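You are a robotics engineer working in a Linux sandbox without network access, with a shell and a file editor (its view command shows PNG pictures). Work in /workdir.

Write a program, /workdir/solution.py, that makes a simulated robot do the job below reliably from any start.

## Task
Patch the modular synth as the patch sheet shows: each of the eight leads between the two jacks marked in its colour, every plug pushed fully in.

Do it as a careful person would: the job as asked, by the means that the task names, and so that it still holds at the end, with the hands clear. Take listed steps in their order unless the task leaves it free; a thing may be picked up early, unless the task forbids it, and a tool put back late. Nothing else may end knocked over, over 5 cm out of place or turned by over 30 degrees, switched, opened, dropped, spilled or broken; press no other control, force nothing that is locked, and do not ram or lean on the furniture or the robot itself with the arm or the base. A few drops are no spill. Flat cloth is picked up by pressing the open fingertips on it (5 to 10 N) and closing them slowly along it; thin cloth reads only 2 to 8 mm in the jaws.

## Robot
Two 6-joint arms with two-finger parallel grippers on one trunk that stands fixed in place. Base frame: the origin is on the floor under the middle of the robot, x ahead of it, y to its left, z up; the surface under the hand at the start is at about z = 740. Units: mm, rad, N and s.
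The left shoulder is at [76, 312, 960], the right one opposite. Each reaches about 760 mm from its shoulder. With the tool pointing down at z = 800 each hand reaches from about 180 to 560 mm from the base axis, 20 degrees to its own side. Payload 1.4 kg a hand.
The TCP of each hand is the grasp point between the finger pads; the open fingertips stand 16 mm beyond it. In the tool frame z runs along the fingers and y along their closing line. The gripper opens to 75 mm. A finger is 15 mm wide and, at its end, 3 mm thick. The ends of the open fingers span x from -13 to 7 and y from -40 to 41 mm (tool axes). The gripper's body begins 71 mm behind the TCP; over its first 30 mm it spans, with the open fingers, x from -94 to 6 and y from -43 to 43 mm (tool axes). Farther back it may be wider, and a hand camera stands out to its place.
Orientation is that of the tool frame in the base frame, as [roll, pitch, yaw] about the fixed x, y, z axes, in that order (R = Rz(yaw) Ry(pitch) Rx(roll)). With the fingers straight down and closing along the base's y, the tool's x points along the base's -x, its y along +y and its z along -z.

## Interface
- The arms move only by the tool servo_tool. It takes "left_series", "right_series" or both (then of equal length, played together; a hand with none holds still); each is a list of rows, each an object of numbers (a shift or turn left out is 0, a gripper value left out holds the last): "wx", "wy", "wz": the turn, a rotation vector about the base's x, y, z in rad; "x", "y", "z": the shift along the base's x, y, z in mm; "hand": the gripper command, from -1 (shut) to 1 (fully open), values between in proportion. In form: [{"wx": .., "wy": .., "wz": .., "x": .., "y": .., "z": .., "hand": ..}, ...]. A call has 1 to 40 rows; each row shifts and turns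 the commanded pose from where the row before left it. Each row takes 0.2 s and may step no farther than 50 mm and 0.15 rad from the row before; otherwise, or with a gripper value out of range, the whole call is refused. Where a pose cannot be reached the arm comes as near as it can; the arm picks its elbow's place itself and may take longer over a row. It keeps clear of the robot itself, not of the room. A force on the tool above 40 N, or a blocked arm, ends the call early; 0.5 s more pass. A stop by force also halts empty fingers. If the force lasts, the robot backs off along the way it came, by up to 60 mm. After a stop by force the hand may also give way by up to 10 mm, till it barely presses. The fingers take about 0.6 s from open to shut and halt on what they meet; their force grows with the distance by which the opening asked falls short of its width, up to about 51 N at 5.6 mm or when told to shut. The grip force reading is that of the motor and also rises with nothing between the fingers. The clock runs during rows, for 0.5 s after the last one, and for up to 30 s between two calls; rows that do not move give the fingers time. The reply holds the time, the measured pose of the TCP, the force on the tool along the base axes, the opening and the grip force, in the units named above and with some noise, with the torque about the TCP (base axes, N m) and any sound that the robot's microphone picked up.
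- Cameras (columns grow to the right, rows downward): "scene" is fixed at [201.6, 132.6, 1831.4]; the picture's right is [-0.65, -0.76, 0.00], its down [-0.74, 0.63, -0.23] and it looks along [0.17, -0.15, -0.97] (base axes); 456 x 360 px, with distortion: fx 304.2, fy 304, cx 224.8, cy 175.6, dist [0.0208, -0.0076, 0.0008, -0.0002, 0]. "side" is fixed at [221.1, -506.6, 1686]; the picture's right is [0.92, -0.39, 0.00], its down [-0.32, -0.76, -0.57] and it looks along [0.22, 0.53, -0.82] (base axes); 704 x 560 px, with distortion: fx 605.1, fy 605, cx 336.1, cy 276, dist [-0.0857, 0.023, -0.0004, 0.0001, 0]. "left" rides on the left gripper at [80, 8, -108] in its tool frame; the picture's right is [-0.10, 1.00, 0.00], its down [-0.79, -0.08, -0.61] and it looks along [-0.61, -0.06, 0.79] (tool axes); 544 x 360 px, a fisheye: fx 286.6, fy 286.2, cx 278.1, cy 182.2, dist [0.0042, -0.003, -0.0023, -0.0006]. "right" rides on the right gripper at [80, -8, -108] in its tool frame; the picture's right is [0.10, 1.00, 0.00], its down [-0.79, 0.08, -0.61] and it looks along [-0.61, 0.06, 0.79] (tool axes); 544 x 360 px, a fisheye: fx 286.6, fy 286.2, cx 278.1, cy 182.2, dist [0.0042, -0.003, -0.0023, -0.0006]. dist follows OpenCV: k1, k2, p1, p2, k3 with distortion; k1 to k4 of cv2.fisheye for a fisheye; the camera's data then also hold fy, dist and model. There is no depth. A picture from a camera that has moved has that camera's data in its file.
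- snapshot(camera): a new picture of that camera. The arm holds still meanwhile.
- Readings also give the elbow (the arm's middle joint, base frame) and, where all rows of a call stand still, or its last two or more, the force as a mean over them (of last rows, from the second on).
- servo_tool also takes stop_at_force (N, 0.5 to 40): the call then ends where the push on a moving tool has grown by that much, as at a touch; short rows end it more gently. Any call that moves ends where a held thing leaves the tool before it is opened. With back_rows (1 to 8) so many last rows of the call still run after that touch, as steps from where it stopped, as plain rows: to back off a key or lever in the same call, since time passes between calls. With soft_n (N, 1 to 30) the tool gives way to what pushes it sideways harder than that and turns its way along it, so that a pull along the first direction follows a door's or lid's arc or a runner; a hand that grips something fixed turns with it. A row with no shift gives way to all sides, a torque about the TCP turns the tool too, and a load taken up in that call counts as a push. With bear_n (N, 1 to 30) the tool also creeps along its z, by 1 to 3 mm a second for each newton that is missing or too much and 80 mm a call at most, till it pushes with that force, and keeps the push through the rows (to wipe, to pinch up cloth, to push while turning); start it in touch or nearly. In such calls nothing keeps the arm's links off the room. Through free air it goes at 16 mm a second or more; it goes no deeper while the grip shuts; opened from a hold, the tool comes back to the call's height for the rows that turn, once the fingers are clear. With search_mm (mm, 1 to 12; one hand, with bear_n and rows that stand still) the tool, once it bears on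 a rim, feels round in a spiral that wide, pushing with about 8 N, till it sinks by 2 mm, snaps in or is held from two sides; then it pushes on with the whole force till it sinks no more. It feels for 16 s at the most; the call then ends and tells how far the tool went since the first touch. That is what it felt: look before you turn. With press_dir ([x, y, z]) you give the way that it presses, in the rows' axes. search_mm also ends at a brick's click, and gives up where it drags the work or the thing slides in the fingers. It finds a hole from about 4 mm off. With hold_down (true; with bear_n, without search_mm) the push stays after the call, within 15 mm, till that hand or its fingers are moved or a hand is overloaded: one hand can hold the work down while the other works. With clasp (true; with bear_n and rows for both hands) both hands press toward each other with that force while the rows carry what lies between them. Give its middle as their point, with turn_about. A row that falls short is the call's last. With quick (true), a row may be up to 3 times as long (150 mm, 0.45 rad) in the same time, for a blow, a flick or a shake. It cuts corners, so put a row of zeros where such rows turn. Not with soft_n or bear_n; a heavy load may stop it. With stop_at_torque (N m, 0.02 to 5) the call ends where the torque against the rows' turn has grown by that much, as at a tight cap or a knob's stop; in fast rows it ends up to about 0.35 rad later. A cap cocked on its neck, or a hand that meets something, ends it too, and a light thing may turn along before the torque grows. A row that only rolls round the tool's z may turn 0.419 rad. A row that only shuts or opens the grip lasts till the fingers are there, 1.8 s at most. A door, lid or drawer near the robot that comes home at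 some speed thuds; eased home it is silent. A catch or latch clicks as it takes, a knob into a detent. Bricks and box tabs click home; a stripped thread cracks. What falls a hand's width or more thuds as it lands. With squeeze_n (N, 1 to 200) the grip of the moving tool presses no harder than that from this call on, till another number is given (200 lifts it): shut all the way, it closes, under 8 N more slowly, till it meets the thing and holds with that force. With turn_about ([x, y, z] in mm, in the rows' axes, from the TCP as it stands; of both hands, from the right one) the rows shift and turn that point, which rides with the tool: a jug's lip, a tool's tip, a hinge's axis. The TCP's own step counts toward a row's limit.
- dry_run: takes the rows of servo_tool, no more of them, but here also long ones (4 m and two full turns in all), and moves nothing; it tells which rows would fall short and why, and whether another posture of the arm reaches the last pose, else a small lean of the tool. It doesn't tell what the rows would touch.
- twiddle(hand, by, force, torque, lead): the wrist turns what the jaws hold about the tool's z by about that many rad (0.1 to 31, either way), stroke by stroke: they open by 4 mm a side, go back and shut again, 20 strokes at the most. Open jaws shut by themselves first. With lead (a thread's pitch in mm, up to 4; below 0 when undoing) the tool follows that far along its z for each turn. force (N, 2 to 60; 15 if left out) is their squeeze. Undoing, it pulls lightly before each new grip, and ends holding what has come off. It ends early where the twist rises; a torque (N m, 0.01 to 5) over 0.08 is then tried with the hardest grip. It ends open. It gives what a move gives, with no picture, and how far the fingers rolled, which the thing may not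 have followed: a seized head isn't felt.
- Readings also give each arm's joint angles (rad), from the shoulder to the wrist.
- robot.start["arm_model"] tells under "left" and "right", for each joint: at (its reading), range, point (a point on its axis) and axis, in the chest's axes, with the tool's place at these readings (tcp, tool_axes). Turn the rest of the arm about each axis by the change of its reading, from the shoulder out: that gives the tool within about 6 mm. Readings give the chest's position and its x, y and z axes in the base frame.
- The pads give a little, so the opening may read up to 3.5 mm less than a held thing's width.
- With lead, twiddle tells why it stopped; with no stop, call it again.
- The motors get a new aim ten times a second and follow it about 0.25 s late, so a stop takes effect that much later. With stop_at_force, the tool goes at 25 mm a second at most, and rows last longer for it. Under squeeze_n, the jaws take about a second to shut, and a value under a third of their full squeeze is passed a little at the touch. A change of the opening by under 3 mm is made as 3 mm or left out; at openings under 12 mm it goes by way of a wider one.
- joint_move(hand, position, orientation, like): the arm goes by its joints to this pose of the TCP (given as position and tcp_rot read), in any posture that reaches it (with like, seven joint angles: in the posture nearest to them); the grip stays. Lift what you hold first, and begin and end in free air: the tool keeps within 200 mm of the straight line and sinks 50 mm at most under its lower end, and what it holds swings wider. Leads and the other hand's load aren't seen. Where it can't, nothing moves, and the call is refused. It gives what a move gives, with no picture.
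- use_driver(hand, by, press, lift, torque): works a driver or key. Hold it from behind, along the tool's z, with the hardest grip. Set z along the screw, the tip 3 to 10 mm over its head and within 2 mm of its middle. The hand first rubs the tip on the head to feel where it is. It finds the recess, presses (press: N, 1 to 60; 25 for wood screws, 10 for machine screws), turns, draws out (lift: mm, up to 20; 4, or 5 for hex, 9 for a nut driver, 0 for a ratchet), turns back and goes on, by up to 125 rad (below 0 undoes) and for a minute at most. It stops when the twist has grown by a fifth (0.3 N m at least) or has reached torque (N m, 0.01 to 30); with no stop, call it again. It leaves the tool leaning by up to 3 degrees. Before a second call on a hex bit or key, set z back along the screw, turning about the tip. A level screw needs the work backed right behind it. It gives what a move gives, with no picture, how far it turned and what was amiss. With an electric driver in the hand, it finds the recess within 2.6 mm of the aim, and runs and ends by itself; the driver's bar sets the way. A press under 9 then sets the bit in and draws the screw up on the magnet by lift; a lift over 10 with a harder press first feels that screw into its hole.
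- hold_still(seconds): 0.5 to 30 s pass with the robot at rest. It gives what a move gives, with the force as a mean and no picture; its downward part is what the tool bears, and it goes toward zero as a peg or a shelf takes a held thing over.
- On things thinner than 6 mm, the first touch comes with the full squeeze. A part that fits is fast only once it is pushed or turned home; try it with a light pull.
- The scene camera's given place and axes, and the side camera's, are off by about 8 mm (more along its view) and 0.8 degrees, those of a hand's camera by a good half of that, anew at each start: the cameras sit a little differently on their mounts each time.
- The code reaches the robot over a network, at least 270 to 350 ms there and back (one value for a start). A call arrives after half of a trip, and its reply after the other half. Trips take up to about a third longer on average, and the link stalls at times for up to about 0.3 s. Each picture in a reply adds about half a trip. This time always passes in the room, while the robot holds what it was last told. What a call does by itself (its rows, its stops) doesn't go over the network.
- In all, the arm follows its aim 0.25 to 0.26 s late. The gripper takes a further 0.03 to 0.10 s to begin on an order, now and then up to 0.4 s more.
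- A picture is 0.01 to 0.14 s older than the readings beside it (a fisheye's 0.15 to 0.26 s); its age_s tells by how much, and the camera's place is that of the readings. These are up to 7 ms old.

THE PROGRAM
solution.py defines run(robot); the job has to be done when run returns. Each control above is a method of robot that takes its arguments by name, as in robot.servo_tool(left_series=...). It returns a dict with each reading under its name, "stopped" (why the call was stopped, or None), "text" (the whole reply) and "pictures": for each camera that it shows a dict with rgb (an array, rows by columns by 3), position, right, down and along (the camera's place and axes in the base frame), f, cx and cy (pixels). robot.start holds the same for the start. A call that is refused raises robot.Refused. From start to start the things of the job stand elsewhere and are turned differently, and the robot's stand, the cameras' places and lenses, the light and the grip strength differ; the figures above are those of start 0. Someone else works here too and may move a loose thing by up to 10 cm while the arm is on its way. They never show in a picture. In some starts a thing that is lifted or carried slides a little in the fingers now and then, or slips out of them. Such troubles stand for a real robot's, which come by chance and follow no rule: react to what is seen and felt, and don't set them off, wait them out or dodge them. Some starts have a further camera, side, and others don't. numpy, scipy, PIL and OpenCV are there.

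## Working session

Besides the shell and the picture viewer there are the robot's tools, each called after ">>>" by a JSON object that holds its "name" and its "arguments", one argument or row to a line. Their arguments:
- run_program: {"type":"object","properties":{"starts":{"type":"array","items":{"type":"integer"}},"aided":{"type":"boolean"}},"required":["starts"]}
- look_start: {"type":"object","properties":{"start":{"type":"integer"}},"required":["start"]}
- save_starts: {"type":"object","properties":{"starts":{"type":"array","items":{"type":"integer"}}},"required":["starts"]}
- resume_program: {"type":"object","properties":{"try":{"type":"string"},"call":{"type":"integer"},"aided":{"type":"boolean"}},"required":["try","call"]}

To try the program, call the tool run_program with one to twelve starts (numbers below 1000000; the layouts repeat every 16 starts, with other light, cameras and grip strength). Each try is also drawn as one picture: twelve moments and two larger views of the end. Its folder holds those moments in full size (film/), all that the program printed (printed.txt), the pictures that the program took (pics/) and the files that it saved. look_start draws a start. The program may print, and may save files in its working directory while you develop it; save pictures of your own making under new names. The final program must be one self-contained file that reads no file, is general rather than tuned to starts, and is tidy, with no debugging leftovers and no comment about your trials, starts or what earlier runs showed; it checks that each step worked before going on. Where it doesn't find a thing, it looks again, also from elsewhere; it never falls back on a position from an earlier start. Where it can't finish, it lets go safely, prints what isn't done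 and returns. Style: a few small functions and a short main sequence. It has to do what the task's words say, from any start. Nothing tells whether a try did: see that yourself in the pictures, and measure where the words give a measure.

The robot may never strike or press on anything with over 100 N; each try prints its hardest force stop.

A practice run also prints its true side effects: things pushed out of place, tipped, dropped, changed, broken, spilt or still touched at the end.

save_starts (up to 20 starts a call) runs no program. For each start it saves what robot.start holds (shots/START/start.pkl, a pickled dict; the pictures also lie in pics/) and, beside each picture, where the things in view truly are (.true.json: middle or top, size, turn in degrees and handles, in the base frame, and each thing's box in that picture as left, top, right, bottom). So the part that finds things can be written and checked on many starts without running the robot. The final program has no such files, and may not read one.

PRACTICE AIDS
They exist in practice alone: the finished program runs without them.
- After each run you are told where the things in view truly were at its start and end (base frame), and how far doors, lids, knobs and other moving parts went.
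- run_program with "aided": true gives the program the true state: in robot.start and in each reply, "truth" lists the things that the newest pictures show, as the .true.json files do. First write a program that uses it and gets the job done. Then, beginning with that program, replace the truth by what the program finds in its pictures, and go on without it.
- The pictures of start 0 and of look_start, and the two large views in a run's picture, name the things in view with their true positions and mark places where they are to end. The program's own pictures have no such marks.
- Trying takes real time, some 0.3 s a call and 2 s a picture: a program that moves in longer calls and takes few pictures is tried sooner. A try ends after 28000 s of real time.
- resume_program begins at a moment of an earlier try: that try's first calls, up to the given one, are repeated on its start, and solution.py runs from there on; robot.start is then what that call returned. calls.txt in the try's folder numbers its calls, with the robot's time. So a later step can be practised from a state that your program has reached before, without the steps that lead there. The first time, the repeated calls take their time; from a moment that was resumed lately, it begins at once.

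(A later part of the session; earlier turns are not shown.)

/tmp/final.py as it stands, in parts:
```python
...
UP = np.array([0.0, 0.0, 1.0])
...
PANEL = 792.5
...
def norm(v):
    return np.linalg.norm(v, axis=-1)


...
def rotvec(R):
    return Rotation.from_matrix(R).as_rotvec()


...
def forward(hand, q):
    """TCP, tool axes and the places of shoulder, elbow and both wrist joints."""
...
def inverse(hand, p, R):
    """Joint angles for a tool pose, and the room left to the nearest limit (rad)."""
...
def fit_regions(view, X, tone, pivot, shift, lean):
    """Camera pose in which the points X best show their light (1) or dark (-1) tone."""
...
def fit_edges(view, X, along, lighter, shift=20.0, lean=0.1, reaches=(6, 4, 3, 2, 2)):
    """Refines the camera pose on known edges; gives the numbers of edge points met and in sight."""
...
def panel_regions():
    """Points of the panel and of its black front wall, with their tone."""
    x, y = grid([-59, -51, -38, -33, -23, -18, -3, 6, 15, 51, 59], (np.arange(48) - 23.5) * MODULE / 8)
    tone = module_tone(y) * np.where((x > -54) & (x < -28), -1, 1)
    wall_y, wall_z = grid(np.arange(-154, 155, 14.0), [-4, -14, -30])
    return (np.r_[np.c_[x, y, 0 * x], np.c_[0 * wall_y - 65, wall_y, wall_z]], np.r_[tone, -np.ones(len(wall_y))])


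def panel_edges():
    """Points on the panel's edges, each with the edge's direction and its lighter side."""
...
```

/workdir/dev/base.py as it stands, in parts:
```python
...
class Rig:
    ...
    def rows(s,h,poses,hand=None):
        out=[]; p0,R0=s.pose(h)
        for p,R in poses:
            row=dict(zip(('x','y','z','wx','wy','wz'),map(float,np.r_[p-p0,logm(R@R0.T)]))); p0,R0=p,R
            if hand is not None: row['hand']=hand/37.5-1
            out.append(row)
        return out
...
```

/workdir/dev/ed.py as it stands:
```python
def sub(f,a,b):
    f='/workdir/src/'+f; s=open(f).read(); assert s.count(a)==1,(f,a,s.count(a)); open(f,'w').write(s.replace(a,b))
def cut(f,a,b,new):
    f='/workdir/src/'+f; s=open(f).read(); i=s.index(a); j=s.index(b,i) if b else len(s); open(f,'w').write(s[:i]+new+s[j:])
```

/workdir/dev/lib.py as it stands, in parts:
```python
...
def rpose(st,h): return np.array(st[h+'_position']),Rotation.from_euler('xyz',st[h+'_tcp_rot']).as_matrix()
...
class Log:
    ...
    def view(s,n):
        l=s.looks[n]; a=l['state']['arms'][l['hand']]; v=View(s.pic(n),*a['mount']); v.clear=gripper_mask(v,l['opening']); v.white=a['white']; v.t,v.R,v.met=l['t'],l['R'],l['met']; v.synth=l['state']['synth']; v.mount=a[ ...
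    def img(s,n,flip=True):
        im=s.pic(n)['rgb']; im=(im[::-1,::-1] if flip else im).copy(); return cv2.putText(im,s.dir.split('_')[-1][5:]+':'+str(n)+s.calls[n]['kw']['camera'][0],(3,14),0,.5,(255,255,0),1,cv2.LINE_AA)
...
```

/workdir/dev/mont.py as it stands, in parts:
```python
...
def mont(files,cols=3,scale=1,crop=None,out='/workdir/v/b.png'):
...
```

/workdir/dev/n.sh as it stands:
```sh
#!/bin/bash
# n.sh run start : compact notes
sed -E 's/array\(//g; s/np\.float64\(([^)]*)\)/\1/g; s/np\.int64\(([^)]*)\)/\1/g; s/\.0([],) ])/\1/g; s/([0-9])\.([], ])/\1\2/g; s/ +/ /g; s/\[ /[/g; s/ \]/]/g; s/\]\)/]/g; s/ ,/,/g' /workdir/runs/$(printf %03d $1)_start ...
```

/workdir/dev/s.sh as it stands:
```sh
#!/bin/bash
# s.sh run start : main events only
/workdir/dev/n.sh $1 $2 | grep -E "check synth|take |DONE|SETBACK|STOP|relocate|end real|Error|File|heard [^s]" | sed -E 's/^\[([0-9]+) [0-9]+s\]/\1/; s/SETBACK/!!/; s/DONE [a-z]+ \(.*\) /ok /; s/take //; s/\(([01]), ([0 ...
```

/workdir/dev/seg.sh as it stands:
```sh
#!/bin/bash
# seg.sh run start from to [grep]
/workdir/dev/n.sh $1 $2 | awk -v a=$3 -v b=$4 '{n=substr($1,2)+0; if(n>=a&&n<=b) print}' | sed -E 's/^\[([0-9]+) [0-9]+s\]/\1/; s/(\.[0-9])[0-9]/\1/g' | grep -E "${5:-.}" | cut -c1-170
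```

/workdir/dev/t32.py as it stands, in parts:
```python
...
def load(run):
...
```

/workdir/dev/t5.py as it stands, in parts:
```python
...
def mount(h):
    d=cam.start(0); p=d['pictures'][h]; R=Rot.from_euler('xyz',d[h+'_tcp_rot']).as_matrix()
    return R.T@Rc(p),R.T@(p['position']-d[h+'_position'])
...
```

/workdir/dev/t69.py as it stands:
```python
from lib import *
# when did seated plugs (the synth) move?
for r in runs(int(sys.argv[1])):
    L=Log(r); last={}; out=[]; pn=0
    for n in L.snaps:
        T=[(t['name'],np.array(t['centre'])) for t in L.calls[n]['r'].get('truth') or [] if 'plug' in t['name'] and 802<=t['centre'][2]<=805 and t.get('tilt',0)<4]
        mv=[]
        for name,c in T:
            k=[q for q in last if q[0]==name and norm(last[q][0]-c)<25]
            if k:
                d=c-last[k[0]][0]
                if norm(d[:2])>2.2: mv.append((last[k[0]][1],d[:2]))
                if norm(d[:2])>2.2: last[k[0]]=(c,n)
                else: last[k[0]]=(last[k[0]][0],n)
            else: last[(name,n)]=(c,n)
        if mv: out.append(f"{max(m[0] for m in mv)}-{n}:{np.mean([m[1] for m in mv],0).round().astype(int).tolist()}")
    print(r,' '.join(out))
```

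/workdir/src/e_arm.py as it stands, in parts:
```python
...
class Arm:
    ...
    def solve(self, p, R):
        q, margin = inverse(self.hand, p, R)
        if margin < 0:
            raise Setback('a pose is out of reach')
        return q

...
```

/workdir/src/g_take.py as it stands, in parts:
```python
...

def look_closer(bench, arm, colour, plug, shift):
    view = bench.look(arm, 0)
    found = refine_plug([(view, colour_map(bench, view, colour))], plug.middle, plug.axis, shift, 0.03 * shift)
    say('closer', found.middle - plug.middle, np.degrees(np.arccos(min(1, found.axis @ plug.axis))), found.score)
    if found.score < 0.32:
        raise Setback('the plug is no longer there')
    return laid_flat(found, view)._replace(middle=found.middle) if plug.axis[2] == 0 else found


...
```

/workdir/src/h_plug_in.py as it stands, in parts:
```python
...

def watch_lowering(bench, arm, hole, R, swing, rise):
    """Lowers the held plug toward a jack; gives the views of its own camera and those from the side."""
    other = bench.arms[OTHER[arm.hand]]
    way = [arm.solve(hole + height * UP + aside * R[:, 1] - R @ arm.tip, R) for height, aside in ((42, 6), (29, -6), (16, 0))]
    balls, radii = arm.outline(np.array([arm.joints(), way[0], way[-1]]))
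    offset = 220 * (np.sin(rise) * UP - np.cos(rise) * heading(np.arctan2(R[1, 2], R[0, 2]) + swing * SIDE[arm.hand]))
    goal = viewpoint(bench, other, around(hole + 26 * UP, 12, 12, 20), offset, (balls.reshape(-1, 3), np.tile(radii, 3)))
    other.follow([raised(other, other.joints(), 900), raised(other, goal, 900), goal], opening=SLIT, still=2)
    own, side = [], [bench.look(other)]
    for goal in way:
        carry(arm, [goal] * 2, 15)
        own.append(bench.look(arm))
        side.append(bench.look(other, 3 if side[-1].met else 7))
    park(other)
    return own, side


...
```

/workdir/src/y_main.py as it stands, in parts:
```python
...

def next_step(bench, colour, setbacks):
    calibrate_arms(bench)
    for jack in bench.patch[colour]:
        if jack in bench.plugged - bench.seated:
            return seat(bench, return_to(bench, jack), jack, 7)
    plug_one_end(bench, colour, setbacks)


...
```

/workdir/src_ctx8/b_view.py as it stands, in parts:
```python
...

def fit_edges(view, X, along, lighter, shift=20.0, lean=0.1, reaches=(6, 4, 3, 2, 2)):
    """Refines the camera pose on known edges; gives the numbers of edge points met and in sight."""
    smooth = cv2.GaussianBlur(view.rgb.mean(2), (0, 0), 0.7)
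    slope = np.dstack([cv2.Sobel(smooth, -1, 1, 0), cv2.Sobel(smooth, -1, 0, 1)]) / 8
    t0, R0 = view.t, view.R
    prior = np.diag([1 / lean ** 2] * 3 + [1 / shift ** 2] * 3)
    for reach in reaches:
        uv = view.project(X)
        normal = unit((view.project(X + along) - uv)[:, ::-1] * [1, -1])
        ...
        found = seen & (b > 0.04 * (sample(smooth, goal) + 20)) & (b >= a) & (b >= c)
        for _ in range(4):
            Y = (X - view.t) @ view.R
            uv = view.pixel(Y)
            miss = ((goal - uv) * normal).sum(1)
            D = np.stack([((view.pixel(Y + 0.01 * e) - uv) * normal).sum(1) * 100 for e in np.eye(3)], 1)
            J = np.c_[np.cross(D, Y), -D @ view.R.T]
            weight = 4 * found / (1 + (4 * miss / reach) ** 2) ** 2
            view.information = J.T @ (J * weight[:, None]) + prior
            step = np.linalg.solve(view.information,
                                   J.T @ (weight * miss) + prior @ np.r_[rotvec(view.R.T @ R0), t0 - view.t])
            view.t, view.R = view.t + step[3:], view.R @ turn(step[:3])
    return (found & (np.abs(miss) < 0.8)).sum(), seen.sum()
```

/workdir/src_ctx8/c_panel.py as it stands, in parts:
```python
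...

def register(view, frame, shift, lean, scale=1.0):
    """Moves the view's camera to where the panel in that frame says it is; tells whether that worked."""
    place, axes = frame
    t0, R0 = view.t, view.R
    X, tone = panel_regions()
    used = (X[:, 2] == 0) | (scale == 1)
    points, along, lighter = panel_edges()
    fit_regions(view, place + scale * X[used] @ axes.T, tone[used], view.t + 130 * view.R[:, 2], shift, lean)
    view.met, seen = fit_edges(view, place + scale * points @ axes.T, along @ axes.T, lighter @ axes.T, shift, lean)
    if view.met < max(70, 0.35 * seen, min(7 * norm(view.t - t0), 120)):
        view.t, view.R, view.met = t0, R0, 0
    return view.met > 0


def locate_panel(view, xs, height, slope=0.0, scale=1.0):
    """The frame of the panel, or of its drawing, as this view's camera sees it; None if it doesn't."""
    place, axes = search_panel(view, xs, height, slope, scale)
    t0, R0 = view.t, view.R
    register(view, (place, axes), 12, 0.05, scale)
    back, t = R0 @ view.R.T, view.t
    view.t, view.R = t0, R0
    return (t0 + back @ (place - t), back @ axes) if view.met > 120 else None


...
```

```bash
cd /workdir/dev; for s in 16 18 19 22; do ./s.sh 26 $s | sed -E 's/ \[-?[0-9]+ -?[0-9]+\]//g; s/next_step //g'; ./n.sh 26 $s | grep seated | sed -E 's/\(([01]), ([0-9]+)\): /\1.\2=/g'; done; python t69.py 26
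```

```text
37 red left 1.2;102 ok;107 red left 0.1;190 ok;193 yellow right 1.4;275 ok;281 yellow left 0.2;350 ok;353 orange right 1.5;418 ok;424 orange left 0.0;491 ok;493 green left 1.6;557 ok;562 green left 0.3;622 ok;624 blue left 1.8;688 ok;693 blue right 0.5;757 ok;759 purple right 1.9;820 ok;826 purple right 0.7;838 !! ['purple'] the plug was missed;847 purple left 0.7;875 !! ['purple'] the plug cannot be brought to the jack as it is held;888 check synth 203 [0.83 -0.02 2.67];893 purple right 0.7;942 !! ['purple'] the plug did not snap in;951 relocate purple left;979 relocate purple left;1008 relocate purple left;1037 purple left 0.7;1052 !! ['purple'] the plug cannot be brought to the jack as it is held;1065 check synth 209 [1.2 2.28 1.28];1070 purple right 0.7;1084 !! ['purple'] the plug cannot be brought to the jack as it is held;1097 relocate black right;1125 black right 0.8;1195 ok;1207 black left 1.10;1274 ok;1276 pink left 1.11;1335 !! ['pink'] the hole was not found;1352 pink left 1.11;1412 ok;1417 pink right 0.6;1485 ok;1499 purple right 0.7;1565 ok;1576 end real 5136.01;
[1495 2567s] seated {0.0=1, 0.1=0.95, 0.2=1, 0.3=1, 0.5=1, 0.6=1, 0.8=1, 1.2=1, 1.4=1, 1.5=1, 1.6=0.53, 1.8=1, 1.9=1, 1.10=1, 1.11=1.0}
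[1575 2704s] seated {0.0=1, 0.1=1, 0.2=1, 0.3=1, 0.5=1, 0.6=1, 0.7=1, 0.8=1, 1.2=1, 1.4=1, 1.5=1, 1.6=0, 1.8=1, 1.9=1, 1.10=1, 1.11=1.0}
37 red left 1.2;101 ok;106 red left 0.1;168 ok;171 yellow right 1.4;235 ok;241 yellow left 0.2;306 ok;309 orange right 1.5;365 ok;371 orange left 0.0;484 ok;486 green left 1.6;549 ok;554 green left 0.3;614 ok;616 blue left 1.8;686 ok;691 blue right 0.5;751 ok;753 purple right 1.9;785 !! ['purple'] the panel is not to be seen;802 purple right 1.9;835 !! ['purple'] the panel is not to be seen;850 check synth 214 [-0.11 1.47 1.54];852 purple right 1.9;884 !! ['purple'] the panel is not to be seen;901 purple right 1.9;936 !! ['purple'] the panel is not to be seen;951 check synth 218 [0.87 -1.99 0.34];953 purple right 1.9;1001 !! ['purple'] the panel is not to be seen;1018 purple right 1.9;1070 !! ['purple'] the panel is not to be seen;1085 check synth 217 [0.2 0.61 0.71];1087 purple right 1.9;1136 !! ['purple'] the panel is not to be seen;1152 purple right 1.9;1187 !! ['purple'] the panel is not to be seen;1202 check synth 212 [1.1 -1.18 0.54];1204 purple right 1.9;1239 !! ['purple'] the panel is not to be seen;1253 black right 0.8;1320 ok;1332 black right 1.10;1383 !! ['black'] the plug did not snap in;1410 !! ['black'] no plug can be reached;1412 check synth 210 [1.22 -1.39 1.57];1436 relocate black right;1442 !! ['black'] the plug is no longer there;1501 !! ['black'] no plug can be reached;1503 check synth 210 [2.07 -1.85 1.83];1527 black left 1.10;1532 !! ['black'] the plug is no longer there;1599 !! ['black'] no plug can be reached;1601 check synth 211 [1.76 -1.6 1.95];1625 black right 1.10;1631 !! ['black'] the plug is no longer there;1702 black left 1.10;1707 !! ['black'] the plug is no longer there;1713 check synth 213 [0.29 -1.58 0.32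];1716 pink left 0.6;1777 ok;1782 pink right 1.11;1850 ok;1862 purple right 1.9;1901 !! ['purple'] the panel is not to be seen;1918 purple right 1.9;1995 ok;2001 relocate purple right;2028 purple right 0.7;2121 ok;2189 !! ['black'] no plug can be reached;2257 !! ['black'] no plug can be reached;2259 check synth 198 [1.61 -1.01 2.32];2327 !! ['black'] no plug can be reached;2339 !! ['black'] no plug can be reached;2341 check synth 198 [1.15 -1 2.21];2353 !! ['black'] no plug can be reached;2365 !! ['black'] no plug can be reached;2367 check synth 198 [1.01 -0.3 2.5];2435 black right 1.10;2447 !! ['black'] the plug was missed;2462 !! ['black'] no plug can be reached;2464 check synth 204 [1.12 -0.92 1.2];2532 !! ['black'] no plug can be reached;2598 !! ['black'] no plug can be reached; File "solution.py", line 819, in travel; File "solution.py", line 814, in park; File "solution.py", line 663, in follow; File "solution.py", line 641, in send; File "solution.py", line 1685, in f; if Proxy.n > CALLS: raise RuntimeError('call cap');RuntimeError: call cap;2601 end real 8351.85;
[1860 3757s] seated {0.0=1, 0.1=1, 0.2=1, 0.3=1, 0.5=1, 0.6=1, 0.8=1, 1.2=1, 1.4=1, 1.5=1, 1.6=0.03, 1.8=1, 1.11=0.87}
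[2542 5680s] seated {0.0=1, 0.1=1, 0.2=1, 0.3=0.99, 0.5=1, 0.6=1, 0.7=1, 0.8=1, 1.2=1, 1.4=1, 1.5=1, 1.6=0, 1.8=1, 1.9=1, 1.11=0.97}
36 red left 1.2;165 !! ['red'] the plug did not snap in;252 !! ['red'] the plug did not snap in;257 check synth 232 [-2.28 -0.41 0.62];341 !! ['red'] the plug did not snap in;431 heard pop;432 !! ['red'] the plug did not snap in;433 !! lay_down ['red'] there is no place to lay the plug;439 check synth 236 [-13.51 -1.6 3.09];452 !! ['red'] the plug did not snap in;459 red left 1.2;529 ok;533 red left 0.1;593 ok;596 yellow right 1.4;667 ok;673 yellow left 0.2;740 ok;743 orange right 1.5;832 ok;838 orange left 0.0;901 ok;903 green left 1.6;975 ok;980 green left 0.3;1040 ok;1042 blue left 1.8;1113 ok;1118 blue right 0.5;1192 ok;1194 purple right 1.9;1258 ok;1264 purple right 0.7;1276 !! ['purple'] the grip is too shallow;1291 purple right 0.7;1319 !! ['purple'] the plug cannot be brought to the jack as it is held;1332 check synth 208 [0.74 0.42 2.99];1337 purple right 0.7;1405 ok;1407 black right 0.8;1470 ok;1479 relocate black left;1508 black left 1.10;1537 !! ['black'] the plug cannot be brought to the jack as it is held;1552 black left 1.10;1598 !! ['black'] the plug cannot be brought to the jack as it is held;1611 check synth 203 [0.5 0.93 2.13];1619 black left 1.10;1647 !! ['black'] the plug cannot be brought to the jack as it is held;1668 black right 1.10;1730 ok;1733 pink left 1.11;1824 ok;1829 pink right 0.6;1907 ok;1918 end real 5982.78;
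[1917 2938s] seated {0.0=1, 0.1=1, 0.2=1, 0.3=1, 0.5=1, 0.6=1, 0.7=1, 0.8=1, 1.2=1, 1.4=0.98, 1.5=1, 1.6=0.66, 1.8=1, 1.9=1, 1.10=1, 1.11=1.0}
36 red left 1.2;98 ok;106 relocate red right;135 red left 0.1;198 ok;201 yellow right 1.4;263 ok;269 yellow right 0.2;322 ok;324 relocate orange right;351 orange right 1.5;411 ok;417 orange left 0.0;445 !! ['orange'] the plug cannot be brought to the jack as it is held;461 orange left 0.0;570 ok;572 green left 1.6;641 ok;646 green right 0.3;702 ok;735 relocate blue left;762 blue left 1.8;826 ok;831 blue right 0.5;900 ok;902 purple right 1.9;966 ok;970 purple right 0.7;1034 ok;1036 black right 0.8;1104 ok;1114 black right 1.10;1141 !! ['black'] the plug cannot be brought to the jack as it is held;1155 black right 1.10;1220 ok;1223 pink left 0.6;1293 ok;1298 relocate pink right;1326 pink right 1.11;1354 !! ['pink'] the plug cannot be brought to the jack as it is held;1369 pink right 1.11;1404 !! ['pink'] the panel is not to be seen;1416 check synth 202 [1.03 -0.3 2.03];1420 pink right 1.11;1553 ok;1564 end real 5257.24;
[1563 2507s] seated {0.0=1, 0.1=1, 0.2=0.9, 0.3=1, 0.5=1, 0.6=1, 0.7=0.99, 0.8=1, 1.2=1, 1.4=0.99, 1.5=1, 1.6=0.09, 1.8=1, 1.9=1, 1.10=1, 1.11=1.0}
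26:16 
26:18 1314-1323:[2, -1]
26:19 160-170:[-5, 1] 247-276:[-6, 0] 336-346:[-8, -1] 427-531:[-5, 0]
26:22 
```

```bash
cd /workdir/dev; ./seg.sh 26 18 753 836 'plan|held|side|hover|push|SETB' | cut -c1-120; ./seg.sh 26 18 1918 1995 'plan|held|side|SETB' | cut -c1-120; python - <<'E'
from lib import *
L=Log('26:18')
ns=[n for n in L.looks if 770<n<786]; print([(n,L.looks[n]['hand'][0],int(L.looks[n]['met'])) for n in ns])
ims=[L.img(n) for n in [n for n in ns if L.looks[n]['hand']=='right'][-4:]]
mont(ims,2,1.1)
E
```

```text
769 plan (1, 9) right az 20.3 lean 54.7 cost 0.6
782 held 1 -0.2 0.5 [163, 181, 175] [129, 136, 136, 136] 245.6
782 side 0.5 0 0.7 tilt 0 []
782 plan (1, 9) right az 20.3 lean 54.7 cost 0.6
785 SETBACK next_step ['purple'] the panel is not to be seen
819 plan (1, 9) right az 20.3 lean 54.4 cost 0.5
832 held 2.9 -0.2 0.6 [171, 180, 176] [143, 142, 149, 143] 243.7
832 side 2 0 0.6 tilt nan []
832 plan (1, 9) right az 20.3 lean 54.4 cost 0.5
835 SETBACK next_step ['purple'] the panel is not to be seen
1936 plan (1, 9) right az 20.2 lean 56.6 cost 1.3
1949 held 0.4 -0.4 0.6 [157, 172, 170] [127, 127, 129, 126] 243.8
1949 side 0.7 3 0.3 tilt 5 []
1949 plan (1, 9) right az 20.2 lean 57.6 cost 2.2
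[(772, 'l', 129), (774, 'r', 163), (775, 'l', 136), (777, 'r', 181), (778, 'l', 136), (780, 'r', 175), (781, 'l', 136), (784, 'r', 0), (785, 'r', 0)]
```

View /workdir/v/b.png

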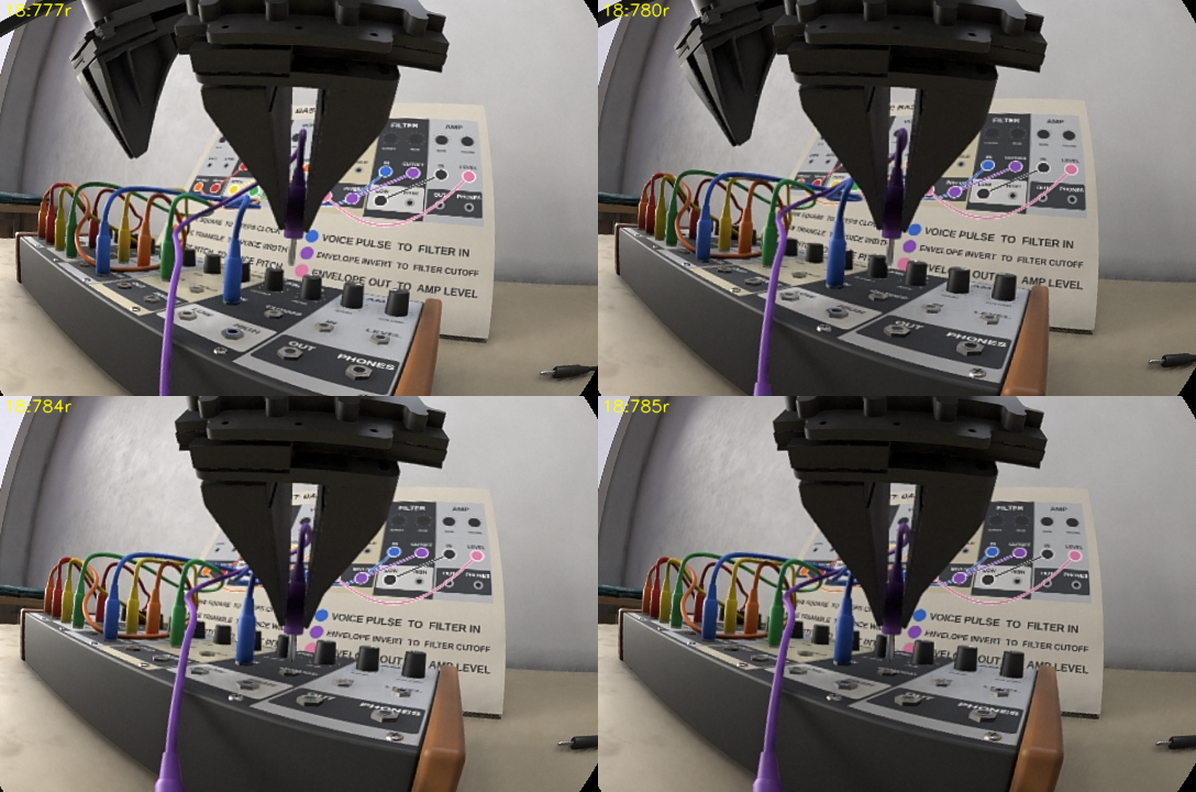

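```bash
cd /workdir/dev; cat > t73.py <<'E'
from lib import *
# failed own-camera registrations in hover/press: what do the two stages do
for r in sys.argv[1].split(','):
  L=Log(r); k=0
  for n,l in L.looks.items():
    if l['met']==0 and l['caller'] in('hover','press'):
        k+=1
        if k>int(sys.argv[2]): break
        v=L.view(n); t0,R0=v.t.copy(),v.R.copy(); place,axes=v.synth; X,tone=panel_regions(); P,A,Lr=panel_edges()
        c=fit_regions(v,place+X@axes.T,tone,v.t+130*v.R[:,2],4,.02); d1=(v.t-t0)@axes; a1=np.degrees(rotvec(v.R@R0.T))
        m=fit_edges(v,place+P@axes.T,A@axes.T,Lr@axes.T,4,.02); d2=(v.t-t0)@axes
        v.t,v.R=t0,R0; m3=fit_edges(v,place+P@axes.T,A@axes.T,Lr@axes.T,4,.02); d3=(v.t-t0)@axes
        print(r,n,l['caller'],'h',round(t0[2]-PANEL),'corr',round(c,2),d1.round(1),a1.round(1),'edges',*m,d2.round(1),'direct',*m3,d3.round(1))
E
python t73.py 26:18 14; python t73.py 26:22,26:16,26:19 5
```

```text
26:18 784 hover h 36 corr 0.4 [-2.4 -1.1 -3.1] [ 2.3 -1.  -0.6] edges 86 242 [ 1.7 -1.3 -2.4] direct 180 242 [ 0.3 -0.2  0.1]
26:18 785 hover h 36 corr 0.4 [-2.8 -1.4 -2.8] [ 2.2 -0.9 -0.6] edges 79 242 [ 1.9 -1.3 -2.4] direct 179 242 [ 0.4 -0.1 -0.1]
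26:18 834 hover h 36 corr 0.42 [-1.3 -3.1 -4. ] [ 2.4 -1.1  0. ] edges 85 242 [ 0.9 -1.4 -2.9] direct 177 242 [ 0.1  0.1 -0.3]
26:18 835 hover h 36 corr 0.42 [-1.5 -2.9 -3.7] [ 2.4 -0.9 -0. ] edges 77 242 [ 0.7 -1.5 -2.8] direct 177 242 [ 0.   0.1 -0.3]
26:18 883 hover h 39 corr 0.34 [-0.8  2.2  1. ] [-0.2  0.4 -0.6] edges 180 242 [-0.  -0.4 -0.3] direct 180 242 [-0.  -0.4 -0.4]
26:18 884 hover h 39 corr 0.41 [-2.4 -2.3 -4.5] [ 2.4 -1.5 -0.3] edges 82 242 [-1.  -1.7 -3.4] direct 180 242 [ 0.  -0.3 -0.4]
26:18 932 hover h 36 corr 0.42 [-0.9 -2.7 -4. ] [ 2.3 -1.  -0.2] edges 81 242 [ 1.8 -1.2 -2.6] direct 180 242 [-0.  -0.2 -0.1]
26:18 935 hover h 34 corr 0.45 [-1.6 -1.7 -2. ] [ 0.4 -0.7  0.1] edges 83 242 [-1.4  0.  -0.1] direct 86 242 [-0.5  0.2 -0.2]
26:18 936 hover h 34 corr 0.45 [-1.9 -1.7 -1.6] [ 0.4 -0.7  0.1] edges 82 242 [-1.   0.  -0.2] direct 84 242 [-0.7  0.1 -0.2]
26:18 1000 hover h 44 corr 0.42 [-3.8 -1.6 -3.7] [ 2.5 -1.4 -0.6] edges 71 242 [ 0.5 -0.7 -3.3] direct 179 242 [-0.4  1.1 -0.2]
26:18 1001 hover h 44 corr 0.42 [-2.9 -2.  -4.3] [ 2.6 -1.4 -0.4] edges 74 242 [ 0.4 -0.7 -3.5] direct 179 242 [-0.4  1.1 -0.3]
26:18 1064 hover h 36 corr 0.42 [-1.8 -2.3 -3.9] [ 2.3 -1.1 -0.3] edges 85 242 [ 0.8 -1.2 -2.7] direct 177 242 [-0.3 -0.1 -0.2]
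26:18 1069 hover h 34 corr 0.45 [-1.7 -1.7 -1.5] [ 0.2 -0.7  0.4] edges 84 242 [-0.6  0.4 -0.2] direct 85 242 [-0.1  0.7 -0.3]
26:18 1070 hover h 34 corr 0.45 [-1.4 -0.9 -2. ] [ 0.2 -0.8  0.3] edges 81 242 [-0.7  0.4 -0.3] direct 85 242 [-0.   0.7 -0.3]
26:22 519 press h 9 corr 0.39 [ 0.4  0.3 -4.2] [-0.6 -2.3  0.6] edges 80 242 [1.  2.2 0.5] direct 51 242 [-0.4 -2.3  3.4]
26:22 521 press h 7 corr 0.36 [ 0.5 -0.7 -2.7] [-0.9 -2.6  0.9] edges 76 242 [1.1 0.  2.6] direct 37 242 [-0.6  0.1  0.7]
26:22 523 press h 7 corr 0.34 [-1.   1.3  2.7] [-1.  -1.8  0.9] edges 81 242 [-2.   0.7  4.7] direct 23 238 [1.3 1.7 0.9]
26:22 871 press h 13 corr 0.45 [-3.2 -0.6 -5.2] [ 1.3 -3.1  1.3] edges 71 197 [-8.6 -4.8 -1.3] direct 113 197 [2.  1.1 1.3]
26:22 1190 press h 23 corr 0.21 [1.3 4.5 5.8] [ 1.5 -1.7 -1.9] edges 45 222 [ 2.2 -0.4  5.4] direct 139 225 [1.8 0.3 0.8]
26:19 1814 press h 69 corr 0.54 [-0.9  0.9 -5.1] [-0.1 -0.4 -0.7] edges 70 99 [-1.5 -0.7 -3.4] direct 37 99 [ 2.6  0.2 -2.6]
26:19 1818 press h 62 corr 0.55 [ 0.9 -1.4 -0.3] [-0.4 -0.9 -0.9] edges 68 100 [ 0.3 -2.6  1.3] direct 19 99 [ 1.7 -3.2 -1.2]
```

```bash
cd /workdir/dev; cat > t74.py <<'E'
from lib import *
import time
P,A,Lr=panel_edges(); X,tone=panel_regions()
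def prior(L,n):
    l=L.looks[n]; v=L.view(n)
    if l['met']==0: return v
    h=l['hand']; m=max(k for k in L.looks if k<n); off=L.looks[m]['state']['arms'][h]['offset']
    r=L.calls[max(k for k in L.calls if k<n and L.calls[k]['name']=='servo_tool')]['r']
    p,R,_=forward(h,inverse(h,*rpose(r,h))[0]+off); v.t,v.R=p+R@v.mount[0],R@v.mount[1]; return v
if __name__=='__main__':
  rng=np.random.default_rng(0); rows=[]
  for r in sys.argv[1].split(','):
    L=Log(r)
    for n,l in L.looks.items():
        if l['caller'] in('hover','press') and (l['met']<125 or rng.random()<.05):
            v=prior(L,n); t0,R0=v.t.copy(),v.R.copy(); place,axes=v.synth; E=(place+P@axes.T,A@axes.T,Lr@axes.T); tipc=v.mount[1].T@(np.array([17,0,28])-v.mount[0]); res=[]
            for mode in range(4):
                v.t,v.R=t0,R0
                if mode==0: fit_regions(v,place+X@axes.T,tone,v.t+130*v.R[:,2],4,.02)
                m=fit_edges(v,*E,4,.02,[(6,4,3,2,2),(6,4,3,2,2),(3,2,2,2),(10,6,4,3,2,2)][mode]); res.append((m[0],*(v.t+v.R@tipc-t0-R0@tipc)@axes))
            rows.append((r,n,l['met'],m[1],t0[2]-PANEL,np.array(res)))
  pickle.dump(rows,open('/tmp/rows.pk','wb'))
  M=np.array([r[5][:,0] for r in rows]); best=M.max(1); old=np.array([r[2] for r in rows]); seen=np.array([r[3] for r in rows]); thr=np.maximum(70,.35*seen)
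  print(len(rows),'old fail',(old==0).sum(),'fails by mode',(M<thr[:,None]).sum(0),'best of 0,1',(M[:,:2].max(1)<thr).sum(),'0,2',(M[:,[0,2]].max(1)<thr).sum(),'012',(M[:,:3].max(1)<thr).sum(),'all',(best<thr).sum())
  print('clearly worse than best',((M<.75*best[:,None])&(best>thr)[:,None]).sum(0),'01',((M[:,:2].max(1)<.75*best)&(best>thr)).sum(),'02',((M[:,[0,2]].max(1)<.75*best)&(best>thr)).sum(),'012',((M[:,:3].max(1)<.75*best)&(best>thr)).sum())
  for r in rows:
      if r[2]>0 and r[5][:,0].max()>1.25*r[2]: print(r[0],r[1],r[2],r[3],round(r[4]),r[5][:,0].astype(int),(r[5][r[5][:,0].argmax(),1:]-r[5][0,1:]).round(1))
E
time python t74.py 26:18,26:22,26:16,26:19,25:1,25:7,25:10 | tail -40
```

```text
349 old fail 69 fails by mode [ 63  67 134  42] best of 0,1 35 0,2 43 012 35 all 28
clearly worse than best [ 50  37 103  11] 01 10 02 20 012 10
26:18 933 86 242 36 [ 88 177 177 177] [-2.   0.  -0.4]
26:18 1065 86 242 36 [ 86 178 179 180] [-1.   0.1 -0.6]
26:18 1133 85 242 39 [ 85 174 175 174] [-1.2  0.2 -0.5]
26:18 1184 85 242 37 [ 90 167 167 167] [ 0.8  0.1 -0.5]
26:18 1236 85 242 37 [ 85 175 176 175] [-1.5  0.1 -0.4]
26:18 1362 91 242 30 [ 86 164 164 163] [-3.7 -2.   0.9]
26:18 1820 85 219 21 [128 126  42 123] [0. 0. 0.]
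26:18 1895 88 242 32 [ 87 169 169 169] [-2.3  0.  -0.5]
26:18 1951 90 242 26 [ 88 168 166 167] [-2.1  0.2 -0.5]
26:18 1953 87 242 24 [ 86  83  88 157] [-1.6  0.2 -0.5]
26:18 1958 92 242 20 [ 88  83  77 155] [-1.9 -0.1 -0.3]
26:18 1960 95 242 19 [ 96 145  59 146] [-2.7 -0.1 -0.3]
26:18 1962 96 242 16 [ 99  85  77 144] [-1.9  0.4 -0.4]
25:1 1159 106 160 36 [106 137 137 137] [-2.7  3.3  1.6]
25:7 757 85 153 28 [ 85 107 108 107] [-6.1  7.2  0.8]
25:7 763 83 152 26 [ 82 117 118 118] [ 3.  -4.9 -1.8]
25:7 766 80 146 23 [ 80 111  43 111] [ 3.4 -5.  -1.7]
25:7 768 78 145 23 [ 79  78  66 106] [ 2.7 -4.6 -1.5]
25:7 793 83 142 27 [ 83  81  79 113] [ 3.3 -6.1 -2.2]
25:7 798 77 142 25 [ 77  76  71 110] [ 3.5 -6.7 -2.3]
25:7 1341 115 220 37 [115 146 112 146] [ -9.4 -11.    2.7]
25:7 1343 110 220 37 [111 110 110 145] [ -9.6 -11.    3. ]
25:7 1345 109 219 37 [109 111 108 147] [ -9.8 -11.1   3. ]
25:7 1347 114 220 36 [114 115 114 151] [ -9.8 -11.    2.9]
25:7 1350 111 222 34 [112 141  81 140] [ -9.9 -11.1   3. ]
25:7 1352 102 204 32 [101 135  21 138] [-11.5 -10.8   3.1]
real	1m5.296s
user	0m58.257s
sys	0m3.260s
```

```bash
cd /workdir/dev; grep -n "information" ../src/*.py | cut -c1-60; cat > t75.py <<'E'
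from t74 import *
rows=pickle.load(open('/tmp/rows.pk','rb')); Ls={}; out=[]
for r in rows:
    if r[5][:,0].min()>.8*r[5][:,0].max() and r[2]>0: continue
    L=Ls.get(r[0]) or Ls.setdefault(r[0],Log(r[0])); v=prior(L,r[1]); t0,R0=v.t.copy(),v.R.copy(); place,axes=v.synth; E=(place+P@axes.T,A@axes.T,Lr@axes.T); res=list(r[5][:,0])
    for dz,re in ((2.5,(6,4,3,2,2)),(-2.5,(6,4,3,2,2)),(5,(6,4,3,2,2)),(0,(14,10,6,4,3,2,2))):
        v.t,v.R=t0+dz*UP,R0; res.append(fit_edges(v,*E,4,.02,re)[0])
    out.append(res+[max(70,.35*r[3]),r[4]])
O=np.array(out); M=O[:,:8]; best=M.max(1); thr=O[:,8]
import itertools
for k in (1,2,3,4):
    sc=sorted((int(((M[:,c].max(1)<.85*best)&(best>thr)).sum()),c) for c in itertools.combinations(range(8),k)); print(sc[:5])
print(len(O),(best<=thr).sum(),np.sort(O[best<=thr,9]).round())
E
python t75.py
```

```text
../src/b_view.py:96:            view.information = J.T @ (J 
../src/b_view.py:97:            step = np.linalg.solve(view.
[(17, (7,)), (40, (3,)), (59, (4,)), (69, (1,)), (88, (0,))]
[(7, (0, 7)), (8, (6, 7)), (13, (4, 7)), (15, (5, 7)), (16, (1, 7))]
[(0, (0, 6, 7)), (6, (0, 4, 7)), (6, (4, 6, 7)), (6, (5, 6, 7)), (7, (0, 1, 7))]
[(0, (0, 1, 6, 7)), (0, (0, 2, 6, 7)), (0, (0, 3, 6, 7)), (0, (0, 4, 6, 7)), (0, (0, 5, 6, 7))]
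183 13 [ 1.  3.  4.  4.  6.  7.  7.  8.  8.  9. 52. 62. 69.]
```

```bash
cd /workdir/dev; python - <<'E'
from ed import *
cut('c_panel.py','def register','def locate_panel','''def register(view, frame, shift, lean, scale=1.0):
    """Moves the view's camera to where the panel in that frame says it is; tells whether that worked.

    Of three fits from different beginnings, the one that meets most edges is taken."""
    place, axes = frame
    t0, R0 = view.t, view.R
    X, tone = panel_regions()
    used = (X[:, 2] == 0) | (scale == 1)
    points, along, lighter = panel_edges()
    edges = place + scale * points @ axes.T, along @ axes.T, lighter @ axes.T
    fit_regions(view, place + scale * X[used] @ axes.T, tone[used], view.t + 130 * view.R[:, 2], shift, lean)
    fits = []
    for view.t, view.R, wider in ((view.t, view.R, ()), (t0, R0, (14, 10)), (t0 + 5 * UP, R0, ())):
        fits.append((*fit_edges(view, *edges, shift, lean, (*wider, 6, 4, 3, 2, 2)), view.t, view.R))
    view.met, seen, view.t, view.R = max(fits, key=lambda fit: fit[0])
    if view.met < max(70, 0.35 * seen, min(7 * norm(view.t - t0), 120)):
        view.t, view.R, view.met = t0, R0, 0
    return view.met > 0


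''')
sub('b_view.py','''            view.information = J.T @ (J * weight[:, None]) + prior
            step = np.linalg.solve(view.information,
''','''            step = np.linalg.solve(J.T @ (J * weight[:, None]) + prior,
''')
sub('b_view.py','shift=20.0, lean=0.1, reaches=(6, 4, 3, 2, 2)','shift, lean, reaches')
E
python t68.py 26 | grep -E '\*|[a-j,l-z]$' | grep -v "to be seen" | sed -E 's/ own[0-9]+//g; s/ side[0-9]+//g; s/ P( P)*/ P/g; s/ o8\.[3-9]//; s/,0\.[0-9]+//g; s/ c0\.[3-9][0-9]//g; s/jack as it is held/HELD/' | cut -c1-100 | awk '{printf "%s; ", $0} END {print ""}'
```

```text
16:107 red l F1* 156/43 s61 |h-1 d4.5 a-4 P U 83 ok; 16:281 yel l F2* 173/41 s60 |h-1 d0.5 a-3 P U 69 ok; 16:424 ora l F0* 178/42 s60 |h-3 d-0.8 a-2 P U 67 ok; 16:562 gre l F3* -144/47 s61 |h-0 d-0.2 a-2 P U 60 ok; 16:693 blu r F5* -155/30 s61 |h-0 d-0.2 a0 P U 64 ok; 16:826 pur r F7* 138/27 o0 s60 t-31 12 he plug was missed; 16:847 pur l F7* 110/17 o8 s59 t-34 |h2 d-1.5 a8 28 HELD; 16:893 pur r F7* 94/21 s48 |h7 d5.0 a3 c0.29 P U 49 ug did not snap in; 16:1037 pur l F7* 107/15 o8 s71 t-17 15 HELD; 16:1070 pur r F7* 100/18 o8 s71 t10 14 HELD; 16:1207 bla l B10* -173/44 s60 |h-3 d6.2 a-3 P U 67 ok; 16:1276 pin l B11 -99/0 s54 |h0 d1.2 a-3 c0.19 |h0 |h0 59 hole was not found; 16:1417 pin r F6* -134/30 s60 t18 |h1 d0.8 a-2 P U 68 ok; 16:1499 pur r F7* -131/0 s54 t20 |h5 d1.5 a0 P U 66 ok; 18:106 red l F1* -123/30 s60 t14 |h2 d5.0 a-2 P U 62 ok; 18:241 yel l F2* 170/30 s60 t-17 |h-1 d0.5 a4 P U 65 ok; 18:371 ora l F0* 136/28 s60 |h-3 d1.2 a-4 P U 113 ok; 18:554 gre l F3* -146/51 s60 |h0 d0.0 a2 P U 60 ok; 18:691 blu r F5* 165/31 s60 |h-0 d3.2 a0 P U 60 ok; 18:1332 bla r B10* 141/33 s61 |h-2 d1.8 a-3 P U 51 ug did not snap in; 18:1527 bla l B10* 15/19 5 is no longer there; 18:1625 bla r B10*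 41/25 6 is no longer there; 18:1702 bla l B10* 53/33 5 is no longer there; 18:1782 pin r B11* -161/43 s61 |h0 d2.2 a-3 P U 68 ok; 18:2028 pur r F7* -21/0 s54 t-20 |h-2 d-8.8 a3 c0.27 P U 93 ok; 18:2435 bla r B10*  o0 s49 12 he plug was missed; 19:36 red l B2 -98/0 s57 |h-1 d0.2 a0 P U 129 ug did not snap in; 19:533 red l F1* -109/26 s59 |h1 d-2.2 a0 P U 60 ok; 19:673 yel l F2* 121/30 s60 |h-2 d-0.5 a-3 P U 67 ok; 19:838 ora l F0* -156/41 s60 |h-2 d1.2 a-6 P U 63 ok; 19:980 gre l F3* -164/35 s60 |h-1 d-0.8 a-4 P U 60 ok; 19:1118 blu r F5* 163/37 s61 |h1 d4.5 a-4 P U 74 ok; 19:1264 pur r F7* 166/33 s60 12 rip is too shallow; 19:1291 pur r F7* -116/10 s54 t25 |h1 d-6.2 a14 28 HELD; 19:1337 pur r F7* -93/-9 s52 |h-2 d3.5 a0 P U 68 ok; 19:1508 bla l B10* 113/11 s57 t-33 |h4 d-6.5 a9 c0.26 29 HELD; 19:1552 bla l B10* 87/11 s59 t-13 |h3 d5.2 a6 c0.20 |h3 d-5.5 a6 46 HELD; 19:1619 bla l B10* 85/16 s57 |h5 d0.8 a14 28 HELD; 19:1668 bla r B10* 121/47 s53 |h-0 d3.8 a-3 P U 62 ok; 19:1829 pin r F6* 180/36 s61 |h-1 d2.5 a-3 P U 78 ok; 22:135 red l F1* -86/22 s49 |h1 d7.8 a-2 P U 63 ok; 22:269 yel r F2* -140/38 s61 |h0 d2.0 a-3 P U 53 ok; 22:417 ora l F0* -159/29 s58 t-31 |h2 d-3.2 a15 28 HELD; 22:461 ora l F0* 100/0 s57 t-20 |h-2 d0.5 a4 P U 109 ok; 22:646 gre r F3* -114/0 o8.2 s54 t36 |h6 d-2.0 a4 P U 56 ok; 22:831 blu r F5* -178/43 s61 |h-0 d1.2 a0 P U 69 ok; 22:970 pur r F7* 164/38 s61 |h1 d5.2 a-9 P U 64 ok; 22:1114 bla r B10* 126/28 o8 s60 t-17 |h2 d-2.5 a15 27 HELD; 22:1155 bla r B10* -110/27 s48 |h-2 d1.0 a8 P U 65 ok; 22:1326 pin r B11* -112/23 s54 t22 |h3 d-7.8 a14 28 HELD; 22:1420 pin r B11* -88/0 s54 |h0 d-2.2 a3 P U 133 ok; 
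```

```bash
cd /workdir/dev; python - <<'E'
from lib import *
ims=[]
for r,ns in (('26:19',(1291,1508,1619)),('26:22',(417,1114,1326))):
    L=Log(r)
    for n in ns:
        m=min(k for k in L.looks if k>n and L.looks[k]['caller']=='take')
        c=[k for k in L.looks if n<k<m and L.looks[k]['caller']=='look_closer']
        w=min(k for k in L.looks if k>m and L.looks[k]['caller']=='watch_lowering' and L.looks[k]['hand']!=L.looks[m]['hand'])
        for k in (c[0],c[1],m):
            im=L.img(k)[50:270,160:380].copy(); ims.append(cv2.putText(im,str(k),(2,12),0,.45,(255,255,0)))
mont(ims,6,1)
E
```

```text
(no output)
```

View /workdir/v/b.png

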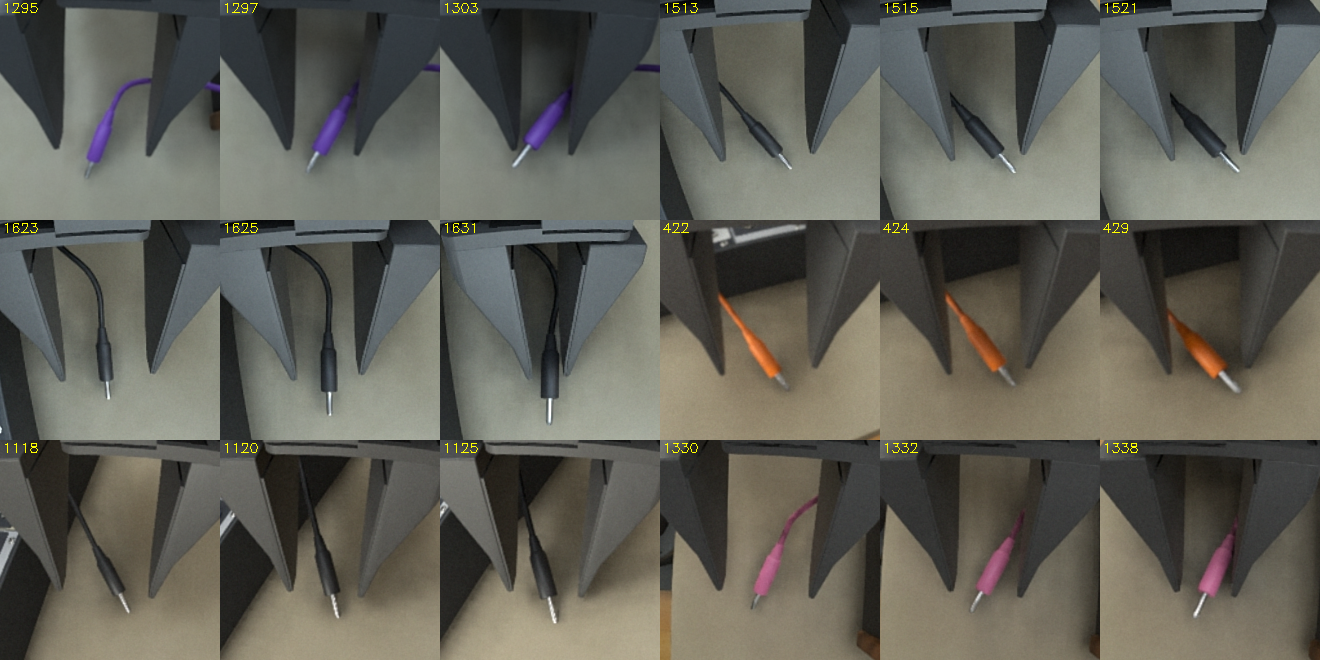

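```bash
cd /workdir/dev; for a in "16 918 943" "18 1356 1384" "19 60 166"; do ./seg.sh 26 $a 'plan|side|hover|push|SETB|regrip|upright|heard' | sed -E 's/cmd \[[^ ]* [^ ]* ([^]]*)\]/c\1/' | cut -c1-110; done; python - <<'E'
from lib import *
ims=[]
for r,a,b in (('26:16',920,942),('26:18',1358,1383)):
    L=Log(r); ns=[n for n in L.looks if a<n<b][-6:]
    for k in ns:
        im=L.img(k)[100:320,160:380].copy(); ims.append(cv2.putText(im,str(k),(2,12),0,.45,(255,255,0)))
mont(ims,6,1)
E
```

```text
919 side 5 3 0.2 tilt 3 []
919 plan (0, 7) right az 28.2 lean 51.0 cost 0.6
921 hover [-0.8 -1.7 1.2]
923 hover [-1.0 -0.2 1.8]
925 hover [0.8 1.0 3.8]
927 hover [1.1 0.8 4.3]
930 push True [-5.2 -2.2 -6.1] c-4.5 felt [-1.7 -1.6 5.1] []
932 push True [-2.8 -0.7 -6.0] c-9 felt [-7.1 -2.7 18.7] []
936 upright 20.0
939 regrip [-0.5 -0.1 3.6]
941 regrip [-0.2 -0.5 0.8]
942 SETBACK next_step ['purple'] the plug did not snap in
1359 side 1.7 -3 0.6 tilt 1 []
1359 plan (1, 10) right az 20.2 lean 55.6 cost 1.0
1362 hover [4.5 5 4.1]
1364 hover [5 1.8 0.3]
1366 hover [1.3 0.7 1.5]
1368 hover [8.9 3.2 0.2]
1371 push True [-0.5 -2.5 -5.8] c-4.5 felt [0.7 -0.2 1.9] []
1373 push True [-0.0 -1.2 -5.9] c-9 felt [-7.1 -1.5 19.5] []
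1377 upright 20.0
1380 regrip [-0.8 0.7 5.5]
1382 regrip [-0.2 0.9 0.8]
1383 SETBACK next_step ['black'] the plug did not snap in
65 side 0.2 0 0.5 tilt 2 [([535, 134, 834], 2), ([426, 66, 753], 59)]
65 plan (1, 2) left az -19.1 lean 54.9 cost 0.7
67 hover [-1.2 -0.8 3.9]
69 hover [-0.9 -0.1 2.4]
71 hover [0.2 0.5 2.6]
74 push True [0.0 0.1 -1.5] c-4.5 felt [1.5 -1.2 1.2] [([533, 136, 815], 2)]
76 push True [-0.2 0.1 -2.2] c-9 felt [4.7 -2.1 3.9] [([533, 136, 814], 2)]
78 push True [0.2 0.1 -5.1] c-13.5 felt [8.2 -3.3 5.1] [([533, 136, 811], 2)]
80 push True [0.4 0.0 -7.6] c-18 felt [5.8 -0.9 9.3] [([533, 136, 809], 2)]
84 upright 20.0
87 regrip [-2.4 -1.8 2.8]
89 regrip [0.7 0.0 0.1]
92 push True [0.6 -0.6 -6.9] c-4.5 felt [2.2 -1 9.2] [([533, 136, 808], 2)]
94 push True [0.7 -0.5 -7.2] c-9 felt [1 -0.1 11.7] [([533, 136, 808], 2)]
96 push True [0.6 -0.6 -7.8] c-13.5 felt [-2.7 0.4 15.1] [([533, 136, 808], 2)]
98 push True [0.5 -0.6 -10.9] c-18 felt [-0.5 0.5 17.5] [([533, 136, 804], 2)]
100 push True [0.5 -0.5 -12.4] c-22.5 felt [-0.2 -1.3 22.9] [([533, 136, 803], 2)]
102 push True [0.5 -0.6 -12.5] c-27 felt [-1.7 1.1 25.8] [([533, 136, 803], 2)]
104 push True [0.5 -0.5 -12.6] c-31.5 felt [-0.9 -0.6 28.3] [([533, 136, 803], 1)]
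110 regrip [-6.4 3.4 -7.9]
112 regrip [-2.0 0.4 -4.3]
114 regrip [0.4 -1.3 0.6]
117 push True [0.5 -0.5 -7.2] c-4.5 felt [3.3 -1.7 6] [([533, 136, 803], 1)]
119 push True [0.5 -0.5 -7.2] c-9 felt [0 0 9.6] [([533, 136, 803], 1)]
121 push True [0.8 -0.3 -7.6] c-13.5 felt [-2.6 0.8 13.5] [([533, 136, 803], 1)]
123 push True [0.8 -0.3 -7.7] c-18 felt [-2.3 1.4 18.6] [([533, 136, 803], 1)]
125 push True [0.4 -0.4 -7.3] c-22.5 felt [0.6 0.4 22.4] [([533, 136, 803], 1)]
127 push True [0.5 -0.5 -7.4] c-27 felt [-0.5 0.2 25.2] [([533, 136, 803], 1)]
129 push True [0.4 -0.4 -7.3] c-31.5 felt [2.2 -0.8 26.3] [([533, 136, 803], 1)]
131 push True [0.7 -0.2 -7.8] c-36 felt [2.1 -0.3 32.7] [([533, 137, 803], 1)]
137 regrip [-6.4 2.2 -9.5]
139 regrip [-3.4 0.3 -3.6]
141 regrip [-1.2 -0.3 -0.4]
144 push True [-0.2 -0.2 -7.0] c-4.5 felt [3.1 -1.3 4.6] [([533, 136, 803], 0)]
146 push True [-0.2 -0.2 -7.0] c-9 felt [-3.6 0.8 6] [([533, 136, 803], 0)]
148 push True [-0.1 -0.2 -7.0] c-13.5 felt [-0.1 0 11.1] [([533, 136, 803], 0)]
150 push True [-0.3 -0.2 -6.9] c-18 felt [1.2 -0.4 18.9] [([533, 136, 803], 0)]
152 push True [-0.2 -0.1 -7.0] c-22.5 felt [0.4 0.2 22.3] [([533, 136, 803], 0)]
154 push True [-0.2 -0.2 -7.1] c-27 felt [-1.9 0.5 23.4] [([533, 136, 803], 0)]
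156 push True [-0.3 -0.1 -7.0] c-31.5 felt [1.8 -1 26.3] [([533, 136, 803], 0)]
158 push True [-0.0 -0.0 -7.4] c-36 felt [-1.3 0.5 28.3] [([533, 136, 803], 0)]
160 push True [-0.3 -0.1 -7.1] c-40.5 felt [3 -0.3 33.8] [([533, 137, 803], 0)]
165 SETBACK next_step ['red'] the plug did not snap in
```

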